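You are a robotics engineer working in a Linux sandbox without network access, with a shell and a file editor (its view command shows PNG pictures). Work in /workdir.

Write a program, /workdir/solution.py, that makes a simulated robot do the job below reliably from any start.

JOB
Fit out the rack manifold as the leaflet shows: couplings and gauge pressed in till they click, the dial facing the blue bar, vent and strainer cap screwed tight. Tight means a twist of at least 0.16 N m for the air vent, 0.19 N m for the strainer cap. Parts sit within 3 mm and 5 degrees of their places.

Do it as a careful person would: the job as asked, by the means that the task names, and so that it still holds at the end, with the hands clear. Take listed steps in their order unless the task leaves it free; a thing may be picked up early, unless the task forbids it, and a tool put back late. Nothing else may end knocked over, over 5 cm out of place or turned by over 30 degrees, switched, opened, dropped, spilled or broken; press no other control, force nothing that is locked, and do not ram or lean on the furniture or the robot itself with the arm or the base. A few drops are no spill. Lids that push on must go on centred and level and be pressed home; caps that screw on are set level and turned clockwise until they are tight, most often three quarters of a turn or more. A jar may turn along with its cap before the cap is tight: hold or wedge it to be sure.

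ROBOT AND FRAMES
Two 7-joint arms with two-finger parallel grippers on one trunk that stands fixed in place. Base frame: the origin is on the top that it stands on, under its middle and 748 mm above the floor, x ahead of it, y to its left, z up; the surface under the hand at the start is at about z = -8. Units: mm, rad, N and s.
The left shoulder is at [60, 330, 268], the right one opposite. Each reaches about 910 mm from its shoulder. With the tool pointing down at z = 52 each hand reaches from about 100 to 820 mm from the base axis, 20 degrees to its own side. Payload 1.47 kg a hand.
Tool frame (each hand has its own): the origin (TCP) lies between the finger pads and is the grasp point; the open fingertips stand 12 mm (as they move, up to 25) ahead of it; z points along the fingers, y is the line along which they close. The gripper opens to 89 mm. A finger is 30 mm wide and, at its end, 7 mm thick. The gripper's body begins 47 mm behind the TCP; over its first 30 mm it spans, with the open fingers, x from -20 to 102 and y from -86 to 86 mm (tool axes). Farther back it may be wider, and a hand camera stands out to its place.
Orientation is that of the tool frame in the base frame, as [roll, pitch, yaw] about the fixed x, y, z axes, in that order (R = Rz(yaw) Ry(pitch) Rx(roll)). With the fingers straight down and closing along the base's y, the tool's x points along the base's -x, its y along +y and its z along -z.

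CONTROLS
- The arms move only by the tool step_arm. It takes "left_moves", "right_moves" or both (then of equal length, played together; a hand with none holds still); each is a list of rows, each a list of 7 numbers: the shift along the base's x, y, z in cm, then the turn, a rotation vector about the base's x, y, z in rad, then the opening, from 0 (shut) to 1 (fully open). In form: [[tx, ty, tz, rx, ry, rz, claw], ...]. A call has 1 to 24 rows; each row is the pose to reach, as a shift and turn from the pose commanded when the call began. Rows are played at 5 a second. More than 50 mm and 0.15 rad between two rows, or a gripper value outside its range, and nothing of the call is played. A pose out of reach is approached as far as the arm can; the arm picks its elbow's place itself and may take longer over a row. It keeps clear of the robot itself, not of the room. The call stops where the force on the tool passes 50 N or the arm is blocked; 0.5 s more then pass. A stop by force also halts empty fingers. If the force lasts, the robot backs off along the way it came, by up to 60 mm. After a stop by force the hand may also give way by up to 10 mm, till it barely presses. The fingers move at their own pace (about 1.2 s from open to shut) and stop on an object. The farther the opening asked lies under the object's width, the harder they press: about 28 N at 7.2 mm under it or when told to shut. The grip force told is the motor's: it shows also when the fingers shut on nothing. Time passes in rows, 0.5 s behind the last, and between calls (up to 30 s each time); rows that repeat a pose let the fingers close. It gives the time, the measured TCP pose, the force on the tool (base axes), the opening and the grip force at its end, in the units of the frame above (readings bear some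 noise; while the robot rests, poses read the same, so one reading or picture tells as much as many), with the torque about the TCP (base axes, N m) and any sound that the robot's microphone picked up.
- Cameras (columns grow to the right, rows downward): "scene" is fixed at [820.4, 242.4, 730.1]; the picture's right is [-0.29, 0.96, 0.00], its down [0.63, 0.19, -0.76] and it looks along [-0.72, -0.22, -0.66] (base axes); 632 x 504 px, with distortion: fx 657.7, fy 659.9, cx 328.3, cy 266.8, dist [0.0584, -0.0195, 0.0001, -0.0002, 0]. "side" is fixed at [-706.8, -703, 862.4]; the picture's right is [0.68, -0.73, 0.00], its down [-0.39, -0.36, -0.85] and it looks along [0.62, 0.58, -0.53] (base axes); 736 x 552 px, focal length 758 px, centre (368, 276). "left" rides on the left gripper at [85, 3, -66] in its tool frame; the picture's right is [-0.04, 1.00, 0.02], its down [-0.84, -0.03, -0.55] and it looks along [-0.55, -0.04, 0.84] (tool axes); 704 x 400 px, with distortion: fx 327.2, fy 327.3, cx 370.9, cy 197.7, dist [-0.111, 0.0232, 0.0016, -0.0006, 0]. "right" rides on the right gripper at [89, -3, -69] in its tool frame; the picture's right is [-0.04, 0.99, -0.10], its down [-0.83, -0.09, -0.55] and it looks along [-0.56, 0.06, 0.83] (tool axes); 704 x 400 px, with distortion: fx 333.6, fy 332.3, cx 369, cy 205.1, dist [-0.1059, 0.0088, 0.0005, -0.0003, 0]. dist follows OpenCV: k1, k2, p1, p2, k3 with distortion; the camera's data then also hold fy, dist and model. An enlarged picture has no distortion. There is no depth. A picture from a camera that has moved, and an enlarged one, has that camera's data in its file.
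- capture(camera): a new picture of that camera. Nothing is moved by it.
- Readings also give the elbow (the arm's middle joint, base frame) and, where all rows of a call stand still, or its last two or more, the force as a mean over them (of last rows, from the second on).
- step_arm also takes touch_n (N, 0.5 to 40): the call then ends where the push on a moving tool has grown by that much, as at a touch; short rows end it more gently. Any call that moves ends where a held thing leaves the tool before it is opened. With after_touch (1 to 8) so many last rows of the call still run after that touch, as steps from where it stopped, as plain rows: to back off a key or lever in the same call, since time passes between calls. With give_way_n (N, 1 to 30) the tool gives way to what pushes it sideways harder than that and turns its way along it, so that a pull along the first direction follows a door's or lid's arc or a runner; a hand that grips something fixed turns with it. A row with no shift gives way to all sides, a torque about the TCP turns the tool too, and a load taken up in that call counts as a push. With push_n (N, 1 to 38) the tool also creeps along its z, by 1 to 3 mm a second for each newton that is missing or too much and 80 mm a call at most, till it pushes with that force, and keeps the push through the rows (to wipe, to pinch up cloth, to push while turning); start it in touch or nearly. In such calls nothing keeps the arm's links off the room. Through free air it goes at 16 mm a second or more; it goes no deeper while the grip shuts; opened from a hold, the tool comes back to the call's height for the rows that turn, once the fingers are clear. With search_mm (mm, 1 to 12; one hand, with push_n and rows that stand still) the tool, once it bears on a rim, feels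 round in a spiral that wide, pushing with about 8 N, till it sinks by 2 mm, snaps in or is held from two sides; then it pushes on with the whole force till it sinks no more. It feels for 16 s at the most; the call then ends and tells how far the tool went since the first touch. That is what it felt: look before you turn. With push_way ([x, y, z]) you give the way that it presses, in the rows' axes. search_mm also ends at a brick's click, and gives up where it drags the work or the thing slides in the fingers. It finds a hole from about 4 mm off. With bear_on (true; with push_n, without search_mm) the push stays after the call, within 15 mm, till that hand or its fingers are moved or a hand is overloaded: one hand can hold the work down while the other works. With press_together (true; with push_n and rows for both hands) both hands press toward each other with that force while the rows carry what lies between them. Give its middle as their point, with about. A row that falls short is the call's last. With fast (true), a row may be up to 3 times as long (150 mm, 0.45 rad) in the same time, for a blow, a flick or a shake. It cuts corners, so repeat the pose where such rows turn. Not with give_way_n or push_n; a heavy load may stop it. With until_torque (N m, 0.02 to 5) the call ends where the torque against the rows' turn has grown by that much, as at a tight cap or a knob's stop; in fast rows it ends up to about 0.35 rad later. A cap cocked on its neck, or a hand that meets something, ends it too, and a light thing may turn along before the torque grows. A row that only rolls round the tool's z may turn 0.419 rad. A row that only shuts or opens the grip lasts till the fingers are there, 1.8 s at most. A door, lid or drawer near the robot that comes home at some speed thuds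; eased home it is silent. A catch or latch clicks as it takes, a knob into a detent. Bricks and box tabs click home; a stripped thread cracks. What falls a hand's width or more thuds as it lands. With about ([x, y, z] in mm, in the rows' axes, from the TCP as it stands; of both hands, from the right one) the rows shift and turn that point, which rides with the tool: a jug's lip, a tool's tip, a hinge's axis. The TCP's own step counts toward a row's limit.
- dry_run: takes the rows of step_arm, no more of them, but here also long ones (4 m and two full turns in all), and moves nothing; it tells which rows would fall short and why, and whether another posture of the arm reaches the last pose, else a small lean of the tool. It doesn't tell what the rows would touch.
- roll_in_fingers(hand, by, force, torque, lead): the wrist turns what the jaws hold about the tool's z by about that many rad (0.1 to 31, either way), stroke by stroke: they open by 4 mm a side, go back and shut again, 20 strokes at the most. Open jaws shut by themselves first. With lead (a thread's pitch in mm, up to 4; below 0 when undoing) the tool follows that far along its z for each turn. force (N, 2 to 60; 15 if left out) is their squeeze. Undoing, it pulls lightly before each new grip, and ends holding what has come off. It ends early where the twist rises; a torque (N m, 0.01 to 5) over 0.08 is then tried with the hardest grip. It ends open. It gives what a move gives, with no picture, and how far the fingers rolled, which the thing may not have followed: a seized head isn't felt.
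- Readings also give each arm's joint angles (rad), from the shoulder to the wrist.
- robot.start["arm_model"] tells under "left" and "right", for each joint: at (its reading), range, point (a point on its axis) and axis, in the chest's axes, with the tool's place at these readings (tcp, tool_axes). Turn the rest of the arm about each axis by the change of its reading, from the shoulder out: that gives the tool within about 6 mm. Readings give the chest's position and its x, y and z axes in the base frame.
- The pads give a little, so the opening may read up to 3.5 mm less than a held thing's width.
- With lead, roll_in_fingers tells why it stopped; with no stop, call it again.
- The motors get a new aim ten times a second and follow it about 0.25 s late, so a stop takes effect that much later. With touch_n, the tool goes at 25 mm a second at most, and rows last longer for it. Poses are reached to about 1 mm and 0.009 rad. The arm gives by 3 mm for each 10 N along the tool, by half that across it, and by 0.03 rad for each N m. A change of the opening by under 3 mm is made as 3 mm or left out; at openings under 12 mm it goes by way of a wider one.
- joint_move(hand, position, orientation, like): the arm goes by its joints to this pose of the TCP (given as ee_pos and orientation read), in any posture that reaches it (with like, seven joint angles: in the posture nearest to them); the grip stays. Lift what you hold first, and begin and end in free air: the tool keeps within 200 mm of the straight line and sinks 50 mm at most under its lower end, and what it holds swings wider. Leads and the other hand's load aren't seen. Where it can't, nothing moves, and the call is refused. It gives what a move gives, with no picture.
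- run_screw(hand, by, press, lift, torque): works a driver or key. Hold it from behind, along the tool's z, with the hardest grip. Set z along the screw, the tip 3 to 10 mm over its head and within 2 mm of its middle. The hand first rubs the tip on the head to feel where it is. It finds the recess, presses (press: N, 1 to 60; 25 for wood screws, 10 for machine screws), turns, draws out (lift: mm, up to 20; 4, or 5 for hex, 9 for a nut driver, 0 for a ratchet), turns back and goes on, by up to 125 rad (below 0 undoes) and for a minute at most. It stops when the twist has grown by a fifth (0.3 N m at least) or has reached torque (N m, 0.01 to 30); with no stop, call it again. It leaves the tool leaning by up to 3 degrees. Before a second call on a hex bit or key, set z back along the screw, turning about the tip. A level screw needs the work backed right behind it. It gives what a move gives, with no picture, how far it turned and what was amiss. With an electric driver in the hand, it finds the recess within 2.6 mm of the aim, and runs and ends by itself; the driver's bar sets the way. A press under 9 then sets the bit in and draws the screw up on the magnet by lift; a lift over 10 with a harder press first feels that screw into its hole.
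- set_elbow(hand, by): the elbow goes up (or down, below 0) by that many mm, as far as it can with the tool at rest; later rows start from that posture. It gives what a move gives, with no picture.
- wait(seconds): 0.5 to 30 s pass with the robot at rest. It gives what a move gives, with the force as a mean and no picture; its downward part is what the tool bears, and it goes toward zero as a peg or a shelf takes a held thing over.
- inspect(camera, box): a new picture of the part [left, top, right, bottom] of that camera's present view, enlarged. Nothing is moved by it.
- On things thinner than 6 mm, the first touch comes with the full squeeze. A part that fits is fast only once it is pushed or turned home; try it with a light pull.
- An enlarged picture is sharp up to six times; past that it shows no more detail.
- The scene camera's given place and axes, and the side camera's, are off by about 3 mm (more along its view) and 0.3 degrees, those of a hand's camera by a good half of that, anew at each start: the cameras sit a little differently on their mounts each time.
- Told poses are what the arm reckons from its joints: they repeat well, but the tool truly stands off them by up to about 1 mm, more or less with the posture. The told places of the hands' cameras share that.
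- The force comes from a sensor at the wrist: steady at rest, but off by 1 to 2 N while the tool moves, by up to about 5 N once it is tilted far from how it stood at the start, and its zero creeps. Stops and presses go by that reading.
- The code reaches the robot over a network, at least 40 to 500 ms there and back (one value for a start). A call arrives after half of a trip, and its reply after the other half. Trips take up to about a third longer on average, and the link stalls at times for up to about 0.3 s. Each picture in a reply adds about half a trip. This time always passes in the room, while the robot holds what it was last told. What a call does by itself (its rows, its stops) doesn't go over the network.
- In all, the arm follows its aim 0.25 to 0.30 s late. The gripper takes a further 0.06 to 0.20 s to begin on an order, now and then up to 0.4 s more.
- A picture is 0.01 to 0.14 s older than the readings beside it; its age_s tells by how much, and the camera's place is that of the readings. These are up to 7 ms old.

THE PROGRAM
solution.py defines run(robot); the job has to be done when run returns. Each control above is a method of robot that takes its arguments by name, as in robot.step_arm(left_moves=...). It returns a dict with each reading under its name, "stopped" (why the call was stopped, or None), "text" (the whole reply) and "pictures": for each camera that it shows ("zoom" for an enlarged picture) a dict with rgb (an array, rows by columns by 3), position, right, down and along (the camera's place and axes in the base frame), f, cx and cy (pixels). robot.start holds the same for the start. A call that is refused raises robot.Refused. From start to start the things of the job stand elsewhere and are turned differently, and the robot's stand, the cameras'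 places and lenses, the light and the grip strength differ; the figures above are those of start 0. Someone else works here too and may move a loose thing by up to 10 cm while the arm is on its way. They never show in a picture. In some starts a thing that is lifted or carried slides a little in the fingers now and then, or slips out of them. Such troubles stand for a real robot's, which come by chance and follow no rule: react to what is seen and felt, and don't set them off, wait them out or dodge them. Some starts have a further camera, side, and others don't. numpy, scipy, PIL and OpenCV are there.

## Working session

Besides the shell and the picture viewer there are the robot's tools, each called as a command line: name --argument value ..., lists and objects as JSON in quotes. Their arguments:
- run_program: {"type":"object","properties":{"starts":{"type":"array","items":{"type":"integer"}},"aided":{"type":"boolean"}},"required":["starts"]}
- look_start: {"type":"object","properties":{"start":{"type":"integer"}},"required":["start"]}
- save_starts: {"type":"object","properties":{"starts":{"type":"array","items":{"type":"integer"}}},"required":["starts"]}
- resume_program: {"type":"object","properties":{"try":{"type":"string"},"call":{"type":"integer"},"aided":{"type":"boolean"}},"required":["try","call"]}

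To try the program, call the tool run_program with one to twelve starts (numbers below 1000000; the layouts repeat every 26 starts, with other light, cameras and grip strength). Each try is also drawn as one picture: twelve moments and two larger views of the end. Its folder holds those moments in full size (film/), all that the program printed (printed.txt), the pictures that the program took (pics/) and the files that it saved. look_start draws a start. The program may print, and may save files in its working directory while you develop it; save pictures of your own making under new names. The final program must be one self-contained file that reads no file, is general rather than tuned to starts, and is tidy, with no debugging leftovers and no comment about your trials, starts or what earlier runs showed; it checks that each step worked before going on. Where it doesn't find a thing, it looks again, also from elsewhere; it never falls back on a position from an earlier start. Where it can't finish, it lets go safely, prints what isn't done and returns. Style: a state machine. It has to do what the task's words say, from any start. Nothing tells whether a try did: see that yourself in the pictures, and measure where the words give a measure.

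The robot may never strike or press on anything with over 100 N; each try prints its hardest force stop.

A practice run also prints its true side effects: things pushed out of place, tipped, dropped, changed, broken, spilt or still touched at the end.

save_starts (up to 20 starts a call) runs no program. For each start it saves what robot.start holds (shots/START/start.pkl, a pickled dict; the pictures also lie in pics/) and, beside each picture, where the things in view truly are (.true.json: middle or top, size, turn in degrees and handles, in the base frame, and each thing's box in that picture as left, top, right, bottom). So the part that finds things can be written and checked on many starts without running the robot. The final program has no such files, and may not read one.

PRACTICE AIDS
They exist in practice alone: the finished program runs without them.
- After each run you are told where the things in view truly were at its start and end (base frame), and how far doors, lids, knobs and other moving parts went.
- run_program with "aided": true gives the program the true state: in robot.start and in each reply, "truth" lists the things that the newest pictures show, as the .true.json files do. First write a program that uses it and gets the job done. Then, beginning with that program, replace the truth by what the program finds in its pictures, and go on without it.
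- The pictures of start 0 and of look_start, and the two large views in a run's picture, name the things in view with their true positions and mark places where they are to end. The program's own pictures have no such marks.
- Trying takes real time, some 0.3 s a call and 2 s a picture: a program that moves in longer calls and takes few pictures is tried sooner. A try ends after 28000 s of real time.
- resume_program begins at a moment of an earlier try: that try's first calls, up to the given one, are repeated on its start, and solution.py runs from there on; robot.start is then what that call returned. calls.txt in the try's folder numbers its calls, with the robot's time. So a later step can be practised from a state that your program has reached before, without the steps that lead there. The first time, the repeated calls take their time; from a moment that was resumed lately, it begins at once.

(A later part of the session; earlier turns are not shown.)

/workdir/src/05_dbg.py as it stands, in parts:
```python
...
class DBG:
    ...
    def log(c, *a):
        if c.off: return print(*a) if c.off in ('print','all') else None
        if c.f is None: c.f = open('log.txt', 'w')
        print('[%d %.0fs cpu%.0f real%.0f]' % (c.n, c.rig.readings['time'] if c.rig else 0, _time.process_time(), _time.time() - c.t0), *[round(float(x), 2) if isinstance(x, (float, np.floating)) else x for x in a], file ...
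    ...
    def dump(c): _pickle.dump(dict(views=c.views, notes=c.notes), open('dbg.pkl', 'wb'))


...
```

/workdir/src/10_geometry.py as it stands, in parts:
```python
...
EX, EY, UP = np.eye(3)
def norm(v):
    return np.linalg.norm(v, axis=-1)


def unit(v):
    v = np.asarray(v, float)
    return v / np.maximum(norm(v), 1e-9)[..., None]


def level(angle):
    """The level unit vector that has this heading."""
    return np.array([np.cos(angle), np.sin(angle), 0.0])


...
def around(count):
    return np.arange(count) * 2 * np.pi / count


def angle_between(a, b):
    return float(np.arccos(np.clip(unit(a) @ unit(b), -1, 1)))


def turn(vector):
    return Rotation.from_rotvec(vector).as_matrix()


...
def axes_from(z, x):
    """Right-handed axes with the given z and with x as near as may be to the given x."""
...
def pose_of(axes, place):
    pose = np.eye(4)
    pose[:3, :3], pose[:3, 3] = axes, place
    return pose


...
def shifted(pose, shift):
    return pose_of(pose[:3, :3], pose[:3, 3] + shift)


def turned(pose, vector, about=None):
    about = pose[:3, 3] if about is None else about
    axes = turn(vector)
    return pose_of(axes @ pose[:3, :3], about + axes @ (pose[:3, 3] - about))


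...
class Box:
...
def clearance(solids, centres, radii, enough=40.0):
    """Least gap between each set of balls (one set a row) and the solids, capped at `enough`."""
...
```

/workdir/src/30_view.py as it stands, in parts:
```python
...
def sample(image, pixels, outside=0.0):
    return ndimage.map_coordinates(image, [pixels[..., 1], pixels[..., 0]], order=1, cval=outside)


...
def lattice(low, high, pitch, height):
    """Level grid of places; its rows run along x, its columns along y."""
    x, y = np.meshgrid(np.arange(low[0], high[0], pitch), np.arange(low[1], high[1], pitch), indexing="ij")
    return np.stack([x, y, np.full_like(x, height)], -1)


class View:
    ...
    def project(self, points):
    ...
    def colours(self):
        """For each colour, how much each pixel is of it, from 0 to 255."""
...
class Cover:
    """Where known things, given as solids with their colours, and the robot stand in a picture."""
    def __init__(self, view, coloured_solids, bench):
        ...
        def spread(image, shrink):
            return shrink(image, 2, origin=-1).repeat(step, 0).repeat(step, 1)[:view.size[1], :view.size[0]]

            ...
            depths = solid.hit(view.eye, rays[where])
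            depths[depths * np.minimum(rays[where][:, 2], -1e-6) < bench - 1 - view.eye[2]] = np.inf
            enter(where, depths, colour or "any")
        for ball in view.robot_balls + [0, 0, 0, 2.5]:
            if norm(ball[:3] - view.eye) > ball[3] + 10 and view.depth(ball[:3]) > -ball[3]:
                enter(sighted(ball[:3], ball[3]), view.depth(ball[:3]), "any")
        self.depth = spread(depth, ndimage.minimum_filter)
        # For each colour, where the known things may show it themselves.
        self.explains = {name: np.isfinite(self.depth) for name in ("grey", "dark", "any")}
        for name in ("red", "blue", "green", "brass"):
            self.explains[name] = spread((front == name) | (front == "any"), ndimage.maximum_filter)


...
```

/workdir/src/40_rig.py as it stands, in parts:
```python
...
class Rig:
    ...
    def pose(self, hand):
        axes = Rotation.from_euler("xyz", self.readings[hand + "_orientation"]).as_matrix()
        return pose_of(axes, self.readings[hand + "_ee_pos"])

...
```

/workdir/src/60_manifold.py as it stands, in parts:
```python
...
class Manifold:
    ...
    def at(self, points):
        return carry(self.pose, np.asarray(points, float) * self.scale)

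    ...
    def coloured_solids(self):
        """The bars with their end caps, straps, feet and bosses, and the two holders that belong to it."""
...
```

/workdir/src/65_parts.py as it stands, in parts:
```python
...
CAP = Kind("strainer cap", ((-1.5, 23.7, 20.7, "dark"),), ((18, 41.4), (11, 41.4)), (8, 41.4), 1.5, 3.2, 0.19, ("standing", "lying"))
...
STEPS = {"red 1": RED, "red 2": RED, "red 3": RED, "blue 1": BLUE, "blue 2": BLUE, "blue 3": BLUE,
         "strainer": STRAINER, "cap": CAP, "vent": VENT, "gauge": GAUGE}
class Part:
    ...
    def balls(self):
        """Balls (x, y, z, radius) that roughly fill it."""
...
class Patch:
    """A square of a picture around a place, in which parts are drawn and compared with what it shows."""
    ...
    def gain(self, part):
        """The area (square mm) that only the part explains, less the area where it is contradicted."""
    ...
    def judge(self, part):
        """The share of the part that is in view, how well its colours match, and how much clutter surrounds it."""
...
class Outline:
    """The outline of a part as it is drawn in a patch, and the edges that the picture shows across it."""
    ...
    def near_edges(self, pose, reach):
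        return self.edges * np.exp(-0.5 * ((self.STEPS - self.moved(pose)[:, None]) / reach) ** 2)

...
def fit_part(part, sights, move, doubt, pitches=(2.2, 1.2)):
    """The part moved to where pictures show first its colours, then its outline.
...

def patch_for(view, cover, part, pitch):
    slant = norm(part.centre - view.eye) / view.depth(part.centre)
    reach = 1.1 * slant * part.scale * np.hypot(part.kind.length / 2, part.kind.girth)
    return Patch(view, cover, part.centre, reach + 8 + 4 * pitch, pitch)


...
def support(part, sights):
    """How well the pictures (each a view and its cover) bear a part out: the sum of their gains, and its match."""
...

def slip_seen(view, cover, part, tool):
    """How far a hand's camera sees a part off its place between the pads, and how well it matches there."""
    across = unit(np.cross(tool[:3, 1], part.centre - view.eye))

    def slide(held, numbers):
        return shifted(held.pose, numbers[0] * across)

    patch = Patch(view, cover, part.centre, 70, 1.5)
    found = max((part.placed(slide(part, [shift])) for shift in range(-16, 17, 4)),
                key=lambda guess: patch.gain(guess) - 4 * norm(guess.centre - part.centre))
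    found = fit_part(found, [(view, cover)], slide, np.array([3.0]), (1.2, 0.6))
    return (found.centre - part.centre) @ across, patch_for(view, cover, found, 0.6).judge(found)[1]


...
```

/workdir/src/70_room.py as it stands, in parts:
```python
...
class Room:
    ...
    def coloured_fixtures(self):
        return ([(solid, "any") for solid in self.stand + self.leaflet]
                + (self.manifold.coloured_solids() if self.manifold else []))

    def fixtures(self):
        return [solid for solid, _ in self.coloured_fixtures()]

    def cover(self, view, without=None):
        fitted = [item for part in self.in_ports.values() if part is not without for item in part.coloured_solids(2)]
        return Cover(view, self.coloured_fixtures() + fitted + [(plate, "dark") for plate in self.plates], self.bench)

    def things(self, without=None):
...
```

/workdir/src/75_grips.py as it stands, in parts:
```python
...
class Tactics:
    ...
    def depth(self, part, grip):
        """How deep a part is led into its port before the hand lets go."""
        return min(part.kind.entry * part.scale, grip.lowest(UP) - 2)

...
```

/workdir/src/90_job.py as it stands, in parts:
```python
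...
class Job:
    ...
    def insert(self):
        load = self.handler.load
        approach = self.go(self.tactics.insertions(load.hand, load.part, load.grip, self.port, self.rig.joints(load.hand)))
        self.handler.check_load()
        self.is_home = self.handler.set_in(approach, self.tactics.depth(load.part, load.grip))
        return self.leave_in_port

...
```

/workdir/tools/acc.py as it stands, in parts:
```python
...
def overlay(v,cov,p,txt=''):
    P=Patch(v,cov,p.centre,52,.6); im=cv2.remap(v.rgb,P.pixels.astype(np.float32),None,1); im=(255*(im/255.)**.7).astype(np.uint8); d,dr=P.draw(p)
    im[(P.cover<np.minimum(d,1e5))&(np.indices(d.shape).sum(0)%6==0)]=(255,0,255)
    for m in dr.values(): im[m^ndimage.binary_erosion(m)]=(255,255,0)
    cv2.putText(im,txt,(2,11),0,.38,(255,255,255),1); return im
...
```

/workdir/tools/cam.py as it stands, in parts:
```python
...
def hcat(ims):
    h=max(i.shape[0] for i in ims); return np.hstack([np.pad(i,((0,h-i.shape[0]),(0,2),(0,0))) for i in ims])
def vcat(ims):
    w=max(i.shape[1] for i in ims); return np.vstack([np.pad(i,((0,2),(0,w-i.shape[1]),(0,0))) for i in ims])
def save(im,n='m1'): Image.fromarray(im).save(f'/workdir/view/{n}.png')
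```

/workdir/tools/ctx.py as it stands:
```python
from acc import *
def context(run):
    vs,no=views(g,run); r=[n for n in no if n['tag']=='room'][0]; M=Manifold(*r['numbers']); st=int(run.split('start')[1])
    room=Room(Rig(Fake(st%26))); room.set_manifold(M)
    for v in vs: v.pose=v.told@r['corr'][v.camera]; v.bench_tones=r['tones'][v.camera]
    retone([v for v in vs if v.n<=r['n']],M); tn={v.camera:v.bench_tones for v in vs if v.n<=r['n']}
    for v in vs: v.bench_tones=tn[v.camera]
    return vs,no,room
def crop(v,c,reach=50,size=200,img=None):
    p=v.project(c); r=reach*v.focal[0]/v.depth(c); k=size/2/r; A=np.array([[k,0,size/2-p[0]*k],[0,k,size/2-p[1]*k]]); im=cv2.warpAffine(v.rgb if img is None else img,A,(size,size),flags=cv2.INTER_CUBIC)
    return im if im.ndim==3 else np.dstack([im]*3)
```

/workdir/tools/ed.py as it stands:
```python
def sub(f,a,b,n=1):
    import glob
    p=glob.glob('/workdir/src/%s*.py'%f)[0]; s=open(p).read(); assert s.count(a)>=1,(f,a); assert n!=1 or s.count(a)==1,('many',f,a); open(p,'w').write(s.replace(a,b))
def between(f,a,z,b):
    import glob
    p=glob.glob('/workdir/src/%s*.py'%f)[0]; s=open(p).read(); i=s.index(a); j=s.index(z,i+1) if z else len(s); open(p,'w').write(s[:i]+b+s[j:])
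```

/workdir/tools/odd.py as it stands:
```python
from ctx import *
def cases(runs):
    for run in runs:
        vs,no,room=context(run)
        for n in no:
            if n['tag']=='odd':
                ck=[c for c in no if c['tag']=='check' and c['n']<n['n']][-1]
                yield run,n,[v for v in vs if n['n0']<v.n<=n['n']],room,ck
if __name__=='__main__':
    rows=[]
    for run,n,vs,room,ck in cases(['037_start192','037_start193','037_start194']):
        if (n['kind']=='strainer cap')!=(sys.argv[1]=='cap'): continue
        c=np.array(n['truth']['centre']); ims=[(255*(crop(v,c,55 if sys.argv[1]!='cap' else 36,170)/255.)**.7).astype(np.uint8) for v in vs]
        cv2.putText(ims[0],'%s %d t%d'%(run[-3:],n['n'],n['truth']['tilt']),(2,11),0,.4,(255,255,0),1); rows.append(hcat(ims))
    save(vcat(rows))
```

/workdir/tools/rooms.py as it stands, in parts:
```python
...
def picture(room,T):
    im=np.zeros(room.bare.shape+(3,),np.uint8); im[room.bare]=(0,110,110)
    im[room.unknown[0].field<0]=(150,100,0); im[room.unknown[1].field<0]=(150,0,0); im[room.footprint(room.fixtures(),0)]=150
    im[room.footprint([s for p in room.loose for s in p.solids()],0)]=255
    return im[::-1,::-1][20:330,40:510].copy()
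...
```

View /workdir/view/m1.png

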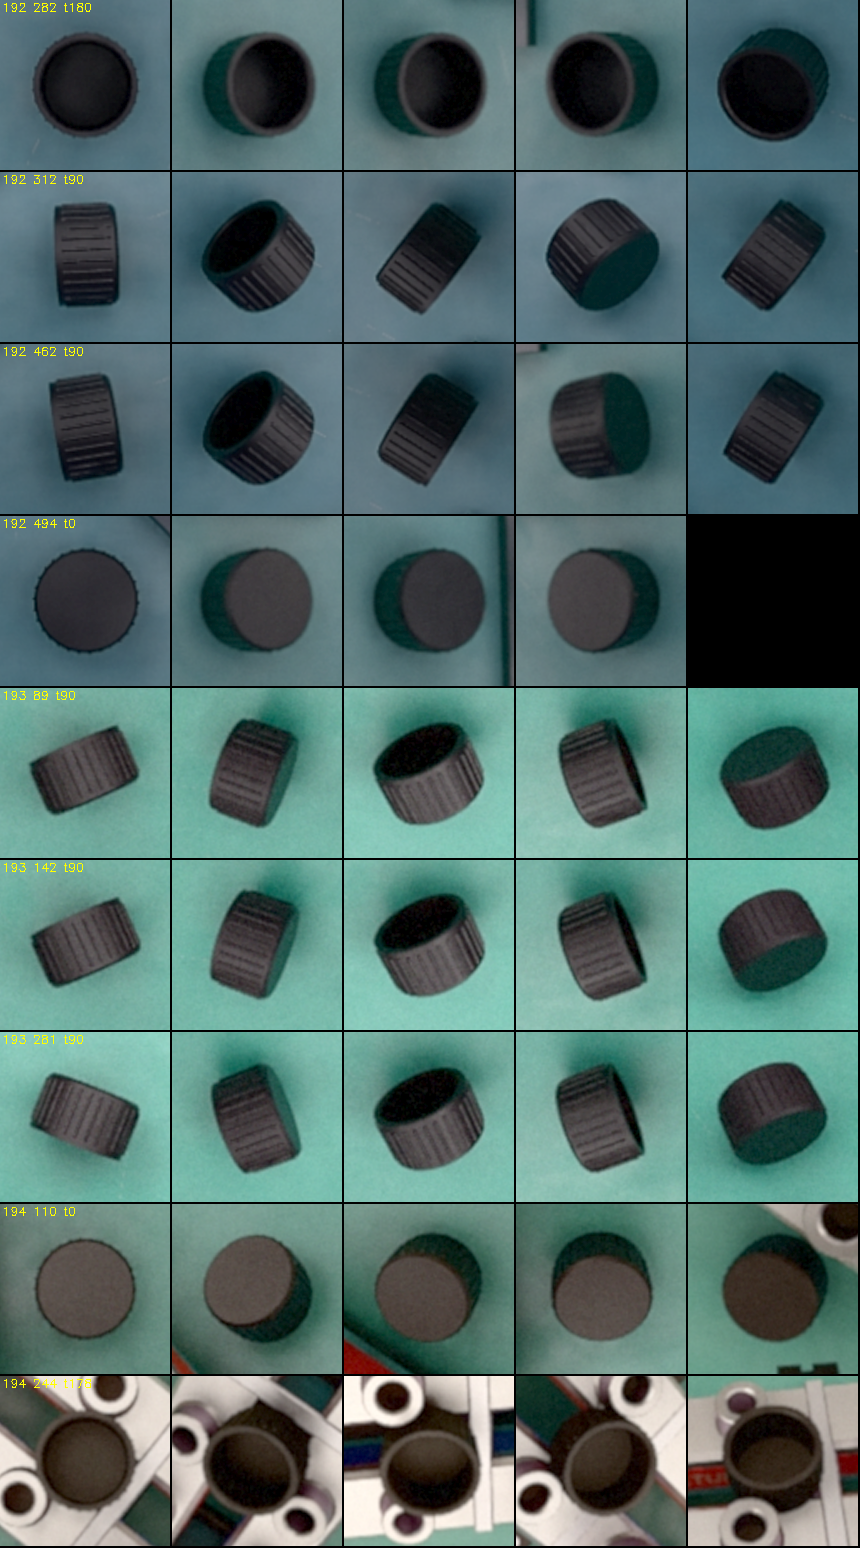

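```bash
cd /workdir && cp -r src bak/src_037 && cat tools/ed.py && python3 - <<'E'
import sys; sys.path.insert(0,'tools')
from ed import *
sub('10','''def angle_between(a, b):''','''def all_around(count):
    """Unit vectors spread evenly over all directions."""
    heights = (np.arange(count) + 0.5) * 2 / count - 1
    return [np.sqrt(1 - height ** 2) * level(2.4 * k) + height * UP for k, height in enumerate(heights)]


def angle_between(a, b):''')
sub('30','''        self.explains = {name: np.isfinite(self.depth) for name in ("grey", "dark", "any")}
''','''        self.explains = {name: np.isfinite(self.depth) for name in ("grey", "any")}
        self.explains["dark"] = spread((front != "") & (front != "grey"), ndimage.maximum_filter)
''')
sub('65','''def patch_for(view, cover, part, pitch):''','''def tumble(part, numbers):
    return shifted(turned(part.pose, part.pose[:3, :3] @ numbers[3:], part.centre), numbers[:3])


def patch_for(view, cover, part, pitch):''')
sub('65','''def slip_seen(view''','''def locate_part(kind, scale, sights, place):
    """The part, in whatever pose, that best explains pictures from several sides of a place on the bench."""
    low, high, radius, colour = kind.sections[0]
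    spots = place + np.reshape([lattice([-50, -50], [50, 50], 3, height) for height in range(8, 120, 3)], (-1, 3))
    votes = 0
    for view, cover in sights:
        fresh = np.float32(view.colours[colour]) * np.where(cover.explains[colour], 0.3, 1)
        blur = 0.6 * radius * view.focal[0] / view.depth(place)
        votes = votes + sample(cv2.GaussianBlur(fresh, (0, 0), blur), view.project(spots))
    spot = spots[np.argmax(votes)]
    patches = [Patch(view, cover, spot, 1.2 * kind.length + 15, 3.0) for view, cover in sights]
    guesses = [Part(kind, scale, pose_of(axes_from(way, UP) @ turn(roll * UP), spot - (low + high) / 2 * scale * way))
               for way in all_around(90) for roll in around(6 if kind.head else 1) / 2]
    guesses.sort(key=lambda guess: -sum(patch.gain(guess) for patch in patches))
    doubt = np.array([5, 5, 5, 0.3, 0.3, 0.3 if kind.head else 0])
    fits = [fit_part(guess, sights, tumble, doubt, (3.0, 2.2, 1.2)) for guess in guesses[:3]]
    return fit_part(max(fits, key=lambda fit: support(fit, sights)[0]), sights, tumble, doubt, (1.2,))


def hollowness(view, cap):
    """For the cap's end toward a camera: by how much (a logarithm) it is darker inside its rim than on it."""
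    low, high, radius, _ = cap.kind.sections[0]
    end = cap.at(max(low, high, key=lambda along: -norm(view.eye - cap.at(along))))
    spokes = radius * cap.scale * np.array([level(angle) for angle in around(48)]) @ cap.pose[:3, :3].T
    rings = np.log(sample(view.grey, view.project(end + np.arange(0.6, 0.91, 0.03)[:, None, None] * spokes)) + 6)
    rings = np.median(rings, 1)
    return rings[-1] - rings.min()


def slip_seen(view''')
sub('70','''    def cover(self, view, without=None):
        fitted = [item for part in self.in_ports.values() if part is not without for item in part.coloured_solids(2)]
        return Cover(view, self.coloured_fixtures() + fitted + [(plate, "dark") for plate in self.plates], self.bench)
''','''    def cover(self, view, loose=()):
        """Where the fixtures, the fitted parts and some loose ones stand in a picture."""
        parts = [item for part in (*self.in_ports.values(), *loose) for item in part.coloured_solids(2)]
        return Cover(view, self.coloured_fixtures() + parts + [(plate, "dark") for plate in self.plates], self.bench)
''')
E
grep -n 'cover(.*,' src/*.py | cut -c1-150; grep -n angle_between src/*.py | cut -c1-100
cat > tools/loc.py <<'E'
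from odd import *
def restore(room,ck):
    K=KINDS; room.leaflet=[]
    for b in ck['leaflet']: B=Box.__new__(Box); B.__dict__.update(b); room.leaflet.append(B)
    room.bare=np.unpackbits(ck['bare'])[:room.bare.size].reshape(room.bare.shape)>0
    room.loose=[Part(K[k],room.manifold.scale,p) for k,p in ck['loose']]; room.in_ports={k:Part(STEPS[k],room.manifold.scale,p) for k,p in ck['ports'].items()}
if __name__=='__main__':
  rows=[]; out=[]
  for run,n,vs,room,ck in cases(['037_start192','037_start193','037_start194']):
    restore(room,ck); t=n['truth']; K=KN[t['name']]; c=np.array(t['centre']); T=[x for v in vs for x in v.truth]
    room.loose=[p for p in room.loose if any(norm(p.centre-x['centre'])<8 for x in T) and norm(p.centre-c)>15]
    sights=[(v,room.cover(v,room.loose)) for v in vs]; t0=time.time()
    p=locate_part(K,room.manifold.scale,sights,np.r_[c[:2]+[20,-15],room.bench]); dt=time.time()-t0; b=p.balls()
    J=np.array([patch_for(v,cov,p,1.2).judge(p) for v,cov in sights]); G,m=support(p,sights)
    print(run[-3:],n['n'],K.name[:12],'err',(p.centre-c).round(1),'tilt %.0f/%d'%(np.degrees(np.arccos(p.pose[2,2])),t['tilt']),'gain %.0f match %.2f clutter %.2f overlap %.1f  %.1fs'%(G/len(vs),m,J[:,2].mean(),-clearance(room.fixtures(),b[:,:3],b[:,3]),dt),
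      ' '.join('%.2f:%.2f'%(unit(v.eye-p.centre)@p.pose[:3,2],hollowness(v,p)) for v in vs) if K is CAP else '')
    out.append((run,n['n'],p.pose))
    if K is not CAP or t['tilt']>170: rows.append(hcat([overlay(v,cov,p)[20:-20,20:-20] for v,cov in sights]))
  save(vcat(rows)); pickle.dump(out,open('/tmp/odd_poses.pkl','wb'))
E
rm -f view/*; python3 tools/loc.py
```

```text
def sub(f,a,b,n=1):
    import glob
    p=glob.glob('/workdir/src/%s*.py'%f)[0]; s=open(p).read(); assert s.count(a)>=1,(f,a); assert n!=1 or s.count(a)==1,('many',f,a); open(p,'w').write(s.replace(a,b))
def between(f,a,z,b):
    import glob
    p=glob.glob('/workdir/src/%s*.py'%f)[0]; s=open(p).read(); i=s.index(a); j=s.index(z,i+1) if z else len(s); open(p,'w').write(s[:i]+b+s[j:])
src/70_room.py:37:    def cover(self, view, loose=()):
src/80_survey.py:85:        DBG.log("IN PORT", patch_for(view, self.room.cover(view), part, 1.0).judge(part))  #DBG
src/80_survey.py:86:        return patch_for(view, self.room.cover(view), part, 1.0).judge(part)[1] > 0.4
src/85_hands.py:105:        slip, match = slip_seen(view, self.room.cover(view), part, self.rig.pose(hand))
src/10_geometry.py:39:def angle_between(a, b):
192 65 strainer err [-0.3 -0.2 -0.6] tilt 62/63 gain 400 match 0.98 clutter 0.00 overlap -11.4  2.1s 
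192 161 red coupling err [-1.3 -0.5 -0.5] tilt 111/108 gain 491 match 0.95 clutter 0.04 overlap -2.4  3.0s 
192 233 gauge err [-1.1  2.   1. ] tilt 69/72 gain 950 match 1.11 clutter 0.02 overlap -3.9  8.5s 
192 282 strainer cap err [-0.5  0.3 -0.4] tilt 111/180 gain 1302 match 0.89 clutter 0.05 overlap -40.0  3.1s -0.36:1.03 -0.33:1.12 0.16:0.19 -0.30:1.11 -0.79:0.81
192 312 strainer cap err [-0.7 -2.  -3. ] tilt 84/90 gain 1044 match 0.84 clutter 0.00 overlap -40.0  3.2s 0.09:0.03 0.59:1.65 0.07:0.00 -0.43:0.18 0.09:0.05
192 462 strainer cap err [-0.8  1.8 -2.9] tilt 87/90 gain 1067 match 0.86 clutter 0.00 overlap -40.0  2.9s 0.05:0.07 -0.46:1.02 -0.01:0.03 0.55:0.97 0.09:0.02
192 494 strainer cap err [-0.2  0.2 -2.4] tilt 116/0 gain 1353 match 0.89 clutter 0.00 overlap -40.0  2.2s -0.43:0.17 -0.35:0.04 -0.83:0.97 -0.38:0.05
193 89 strainer cap err [ 0.8  0.2 -1.6] tilt 95/90 gain 1000 match 0.84 clutter 0.00 overlap -40.0  3.9s -0.08:0.02 -0.25:0.30 0.40:1.32 0.10:0.76 -0.56:1.09
193 142 strainer cap err [ 0.9 -0.2 -1.6] tilt 94/90 gain 1004 match 0.84 clutter 0.00 overlap -40.0  3.7s -0.06:0.08 -0.23:0.38 0.42:1.57 0.12:1.03 -0.53:0.99
193 225 gauge err [ 1.1 -1.3  0.9] tilt 45/44 gain 540 match 0.96 clutter 0.05 overlap -1.5  9.2s 
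193 281 strainer cap err [-1.4 -0.6 -1.3] tilt 86/90 gain 989 match 0.84 clutter 0.00 overlap -40.0  3.9s 0.07:0.18 0.24:0.39 -0.42:1.40 -0.12:0.92 0.53:1.01
194 80 blue couplin err [-0.6 -0.3 -0.8] tilt 180/180 gain 501 match 0.97 clutter 0.00 overlap -40.0  2.8s 
194 110 strainer cap err [-0.7  0.7 -5. ] tilt 175/0 gain 1461 match 0.92 clutter 0.03 overlap -21.5  2.8s -1.00:0.00 -0.89:0.00 -0.89:0.00 -0.83:0.00 -0.83:0.00
194 191 gauge err [-0.9 -0.7  0.5] tilt 70/72 gain 945 match 1.10 clutter 0.03 overlap -40.0  8.9s 
194 244 strainer cap err [0.6 0.2 0.3] tilt 116/178 gain 960 match 0.94 clutter 0.08 overlap 0.5  2.7s -0.44:0.93 -0.84:0.71 -0.43:0.74 0.08:0.25 -0.33:0.67
194 457 air vent err [ 0.9  0.4 -1.4] tilt 93/90 gain 637 match 0.97 clutter 0.04 overlap -1.8  2.9s 
194 525 red coupling err [-0.3 -0.4 -0.5] tilt 111/106 gain 582 match 0.87 clutter 0.04 overlap -0.5  3.4s 
```

View /workdir/view/m1.png

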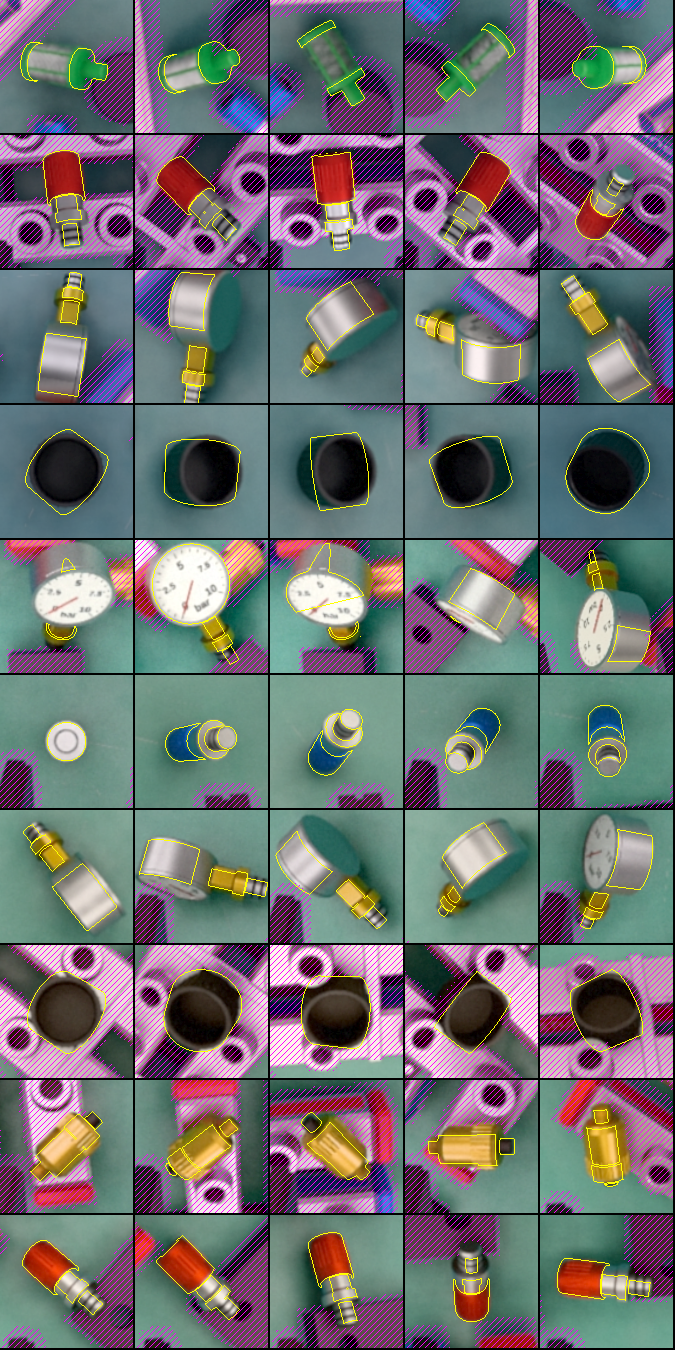

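```bash
cd /workdir && python3 - <<'E'
import sys; sys.path.insert(0,'tools')
from ed import *
between('65','def locate_part','def slip_seen','''def locate_part(kind, scale, sights, place):
    """The part, in whatever pose, that best explains pictures from several sides of a place on the bench."""
    low, high, radius, colour = kind.sections[0]
    spots = place + np.reshape([lattice([-50, -50], [50, 50], 3, height) for height in range(0, 120, 3)], (-1, 3))
    votes = 0
    for view, cover in sights:
        fresh = np.float32(view.colours[colour]) * np.where(cover.explains[colour], 0.3, 1)
        blur = 0.6 * radius * view.focal[0] / view.depth(place)
        votes = votes + sample(cv2.GaussianBlur(fresh, (0, 0), blur), view.project(spots))
    spot = spots[(votes >= 0.9 * votes.max()) & (norm(spots - spots[votes.argmax()]) < 25)].mean(0)
    patches = [Patch(view, cover, spot, 1.2 * kind.length + 15, 3.0) for view, cover in sights]
    guesses = [Part(kind, scale, pose_of(axes_from(way, UP) @ turn(roll * UP), spot - (low + high) / 2 * scale * way))
               for way in all_around(90) for roll in around(6 if kind.head else 1) / 2]
    guesses.sort(key=lambda guess: -sum(patch.gain(guess) for patch in patches))
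    doubt, fits = np.array([5, 5, 5, 0.3, 0.3, 0.3 if kind.head else 0]), []
    while guesses and len(fits) < (20 if kind is CAP else 4):
        fits.append(fit_part(guesses[0], sights, tumble, doubt, (3.0, 2.2, 1.2)))
        guesses = [guess for guess in guesses if guess.pose[:3, 2] @ guesses[0].pose[:3, 2] < 0.85]
    if DBG.off == "all": print([(int(np.degrees(np.arccos(f.pose[2, 2]))), int(support(f, sights)[0] / len(sights)), int(100 * likeness(f, sights) / support(f, sights)[0])) for f in fits])  #DBG
    return fit_part(max(fits, key=lambda fit: likeness(fit, sights)), sights, tumble, doubt, (1.2,))


def likeness(part, sights):
    """A part's gain in the pictures, weighted by the share of its outline at which they show an edge."""
    outlines = [Outline(patch_for(view, cover, part, 0.7), part) for view, cover in sights]
    edges = np.concatenate([outline.near_edges(part.pose, 0.8).max(1) / (outline.edges.max(1) + 0.02)
                            for outline in outlines])
    return support(part, sights)[0] * edges.sum() / max(len(edges), 1)


def is_reversed(cap, views):
    """Whether pictures show the cap's dark hollow at its top rather than at its foot."""
    low, high, radius, _ = cap.kind.sections[0]
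    spokes = np.array([share * level(angle) for angle in around(24) for share in (0.25, 0.5, 0.65, 0.75)])
    face = radius * cap.scale * spokes @ cap.pose[:3, :3].T
    votes = 0.0
    for view in views:
        facing = unit(view.eye - cap.centre) @ cap.pose[:3, 2]
        ends = [np.log(sample(view.grey, view.project(cap.at(along) + face)) + 6) for along in (low, high)]
        darkness = np.percentile(ends, 90) - np.percentile(ends[int(facing > 0)], 25)
        if DBG.off == "all": print("    ", np.array([facing, darkness]), end="")  #DBG
        votes += facing ** 3 * (darkness - 1.1 + 0.85 * abs(cap.pose[2, 2]))
    return votes > 0


''')
between('10','def angle_between','def turn(','')
s=open('tools/loc.py').read()
s=s.replace("""' '.join('%.2f:%.2f'%(unit(v.eye-p.centre)@p.pose[:3,2],hollowness(v,p)) for v in vs) if""","is_reversed(p,vs) if").replace("    sights=[","    if sys.argv[1:] and sys.argv[1] not in K.name: continue\n    DBG.off='all'\n    sights=[")
open('tools/loc.py','w').write(s)
E
rm -f view/*; python3 tools/loc.py cap
```

```text
[(111, 1298, 46), (67, 1295, 48), (89, 1286, 47), (87, 1291, 42), (87, 1289, 42), (91, 1288, 42), (66, 1285, 49), (90, 1289, 44), (162, 1335, 47), (10, 1328, 51), (65, 1289, 46), (147, 1270, 40), (151, 1280, 41), (10, 1318, 50), (163, 1316, 44), (8, 1329, 45), (63, 1242, 41), (111, 1302, 47), (113, 1292, 48), (32, 1247, 40)]
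     [0.97 0.48]     [0.94 1.44]     [0.9  1.39]     [0.72 1.3 ]     [0.77 0.98]192 282 strainer cap err [-1.2  0.3 -1.5] tilt 14/180 gain 1319 match 0.85 clutter 0.00 overlap -40.0  19.0s True
[(96, 1036, 50), (84, 1047, 51), (83, 1035, 50), (95, 1045, 50), (86, 1059, 54), (84, 1047, 51), (95, 1041, 50), (83, 1036, 50), (83, 1030, 50), (89, 1061, 50), (84, 1045, 50), (95, 1046, 50), (92, 948, 37), (96, 1032, 50), (83, 1030, 49), (86, 1062, 54), (94, 1062, 53), (93, 1070, 54), (83, 1027, 50), (96, 1038, 49)]
     [-0.01  0.83]     [0.5 1.9]     [-0.02  0.54]     [-0.52  0.92]     [0.   0.58]192 312 strainer cap err [-0.8 -0.3 -2.8] tilt 91/90 gain 1061 match 0.86 clutter 0.00 overlap -40.0  18.1s True
[(86, 1066, 51), (85, 1055, 52), (85, 1054, 51), (94, 1051, 51), (86, 1063, 52), (85, 1051, 51), (85, 1050, 51), (94, 1051, 51), (84, 1041, 51), (80, 764, 33), (93, 1056, 50), (94, 1054, 51), (84, 1045, 50), (86, 1064, 51), (85, 1051, 51), (93, 1063, 51), (94, 1051, 51), (94, 1053, 51), (95, 1048, 52), (84, 1043, 51)]
     [-0.08  0.26]     [-0.58  1.93]     [-0.12  0.49]     [0.44 0.84]     [-0.02  0.46]192 462 strainer cap err [-0.5 -0.1 -3.1] tilt 95/90 gain 1052 match 0.85 clutter 0.00 overlap -40.0  16.4s False
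[(65, 1315, 45), (114, 1314, 45), (106, 1319, 42), (115, 1353, 50), (104, 1320, 41), (74, 1313, 41), (85, 1304, 39), (151, 1291, 41), (14, 1341, 54), (168, 1354, 52), (100, 1315, 40), (85, 1299, 38), (11, 1346, 48), (63, 1345, 50), (29, 1273, 41), (171, 1312, 39), (159, 1286, 39), (80, 1302, 40)]
     [0.93 0.15]     [0.81 0.07]     [0.99 0.14]     [0.79 0.08]192 494 strainer cap err [-1.3  0.  -4.1] tilt 21/0 gain 1341 match 0.86 clutter 0.00 overlap -40.0  13.4s False
[(94, 1004, 54), (85, 1005, 54), (86, 1010, 53), (94, 1001, 54), (93, 1007, 55), (86, 1009, 54), (92, 1015, 54), (95, 988, 52), (90, 1006, 52), (113, 734, 36), (93, 1014, 53), (91, 1017, 53), (93, 1009, 53), (105, 753, 34), (85, 1004, 54), (85, 1001, 52), (92, 1012, 54), (86, 1006, 53), (94, 999, 54), (86, 1007, 54)]
     [-0.08  0.11]     [-0.25  0.66]     [0.4  2.35]     [0.1  1.91]     [-0.56  0.54]193 89 strainer cap err [ 0.8  0.2 -1.6] tilt 95/90 gain 1000 match 0.84 clutter 0.00 overlap -40.0  17.7s True
[(94, 993, 55), (85, 993, 55), (85, 995, 55), (94, 992, 55), (94, 991, 55), (85, 993, 55), (93, 1006, 54), (93, 990, 54), (92, 1002, 52), (93, 1002, 54), (112, 725, 35), (85, 999, 53), (105, 749, 35), (86, 999, 56), (86, 996, 54), (94, 999, 53), (93, 1005, 56), (84, 993, 52), (85, 988, 55), (94, 992, 55)]
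     [-0.05  0.13]     [-0.22  0.65]     [0.43 2.37]     [0.13 1.92]     [-0.52  0.56]193 142 strainer cap err [ 1.  -0.2 -1.5] tilt 93/90 gain 1007 match 0.85 clutter 0.00 overlap -40.0  18.4s True
[(94, 987, 56), (85, 990, 56), (85, 992, 56), (94, 988, 56), (94, 989, 57), (86, 994, 56), (94, 987, 56), (94, 982, 56), (113, 711, 34), (85, 978, 55), (93, 996, 55), (86, 993, 57), (66, 707, 35), (106, 729, 35), (93, 997, 57), (86, 995, 55), (85, 989, 54), (95, 987, 54), (85, 986, 57), (94, 981, 56)]
     [-0.05  0.24]     [-0.22  0.6 ]     [0.44 2.31]     [0.13 2.03]     [-0.52  0.63]193 281 strainer cap err [ 0.1 -0.  -1.3] tilt 93/90 gain 995 match 0.84 clutter 0.00 overlap -40.0  18.1s True
[(172, 1458, 62), (7, 1441, 62), (173, 1454, 61), (41, 1312, 40), (176, 1458, 61), (6, 1437, 61), (5, 1421, 58), (177, 1449, 55), (117, 1316, 48), (61, 1318, 51), (95, 1295, 41), (62, 1313, 50), (84, 1293, 39), (62, 1313, 49), (82, 1298, 41), (95, 1296, 40), (117, 1325, 50), (168, 1390, 44), (82, 1293, 42), (83, 1291, 42)]
     [-0.99  0.08]     [-0.84  0.06]     [-0.91  0.12]     [-0.87  0.1 ]     [-0.8   0.09]194 110 strainer cap err [-1.  -0.1 -5. ] tilt 173/0 gain 1456 match 0.92 clutter 0.03 overlap -21.2  18.2s True
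[(66, 961, 48), (78, 965, 48), (113, 976, 53), (104, 946, 48), (112, 957, 46), (66, 970, 53), (64, 956, 50), (116, 945, 50), (175, 1090, 59), (26, 1010, 46), (153, 1032, 49), (73, 945, 48), (3, 1085, 59), (134, 950, 41), (56, 951, 47), (62, 962, 49), (107, 942, 49), (159, 1020, 45), (4, 1081, 56), (112, 967, 49)]
     [1.   0.56]     [0.85 1.4 ]     [0.83 1.72]     [0.87 1.28]     [0.89 1.42]194 244 strainer cap err [-0.   0.7 -1.4] tilt 4/178 gain 1082 match 0.95 clutter 0.09 overlap 1.7  18.1s True
```

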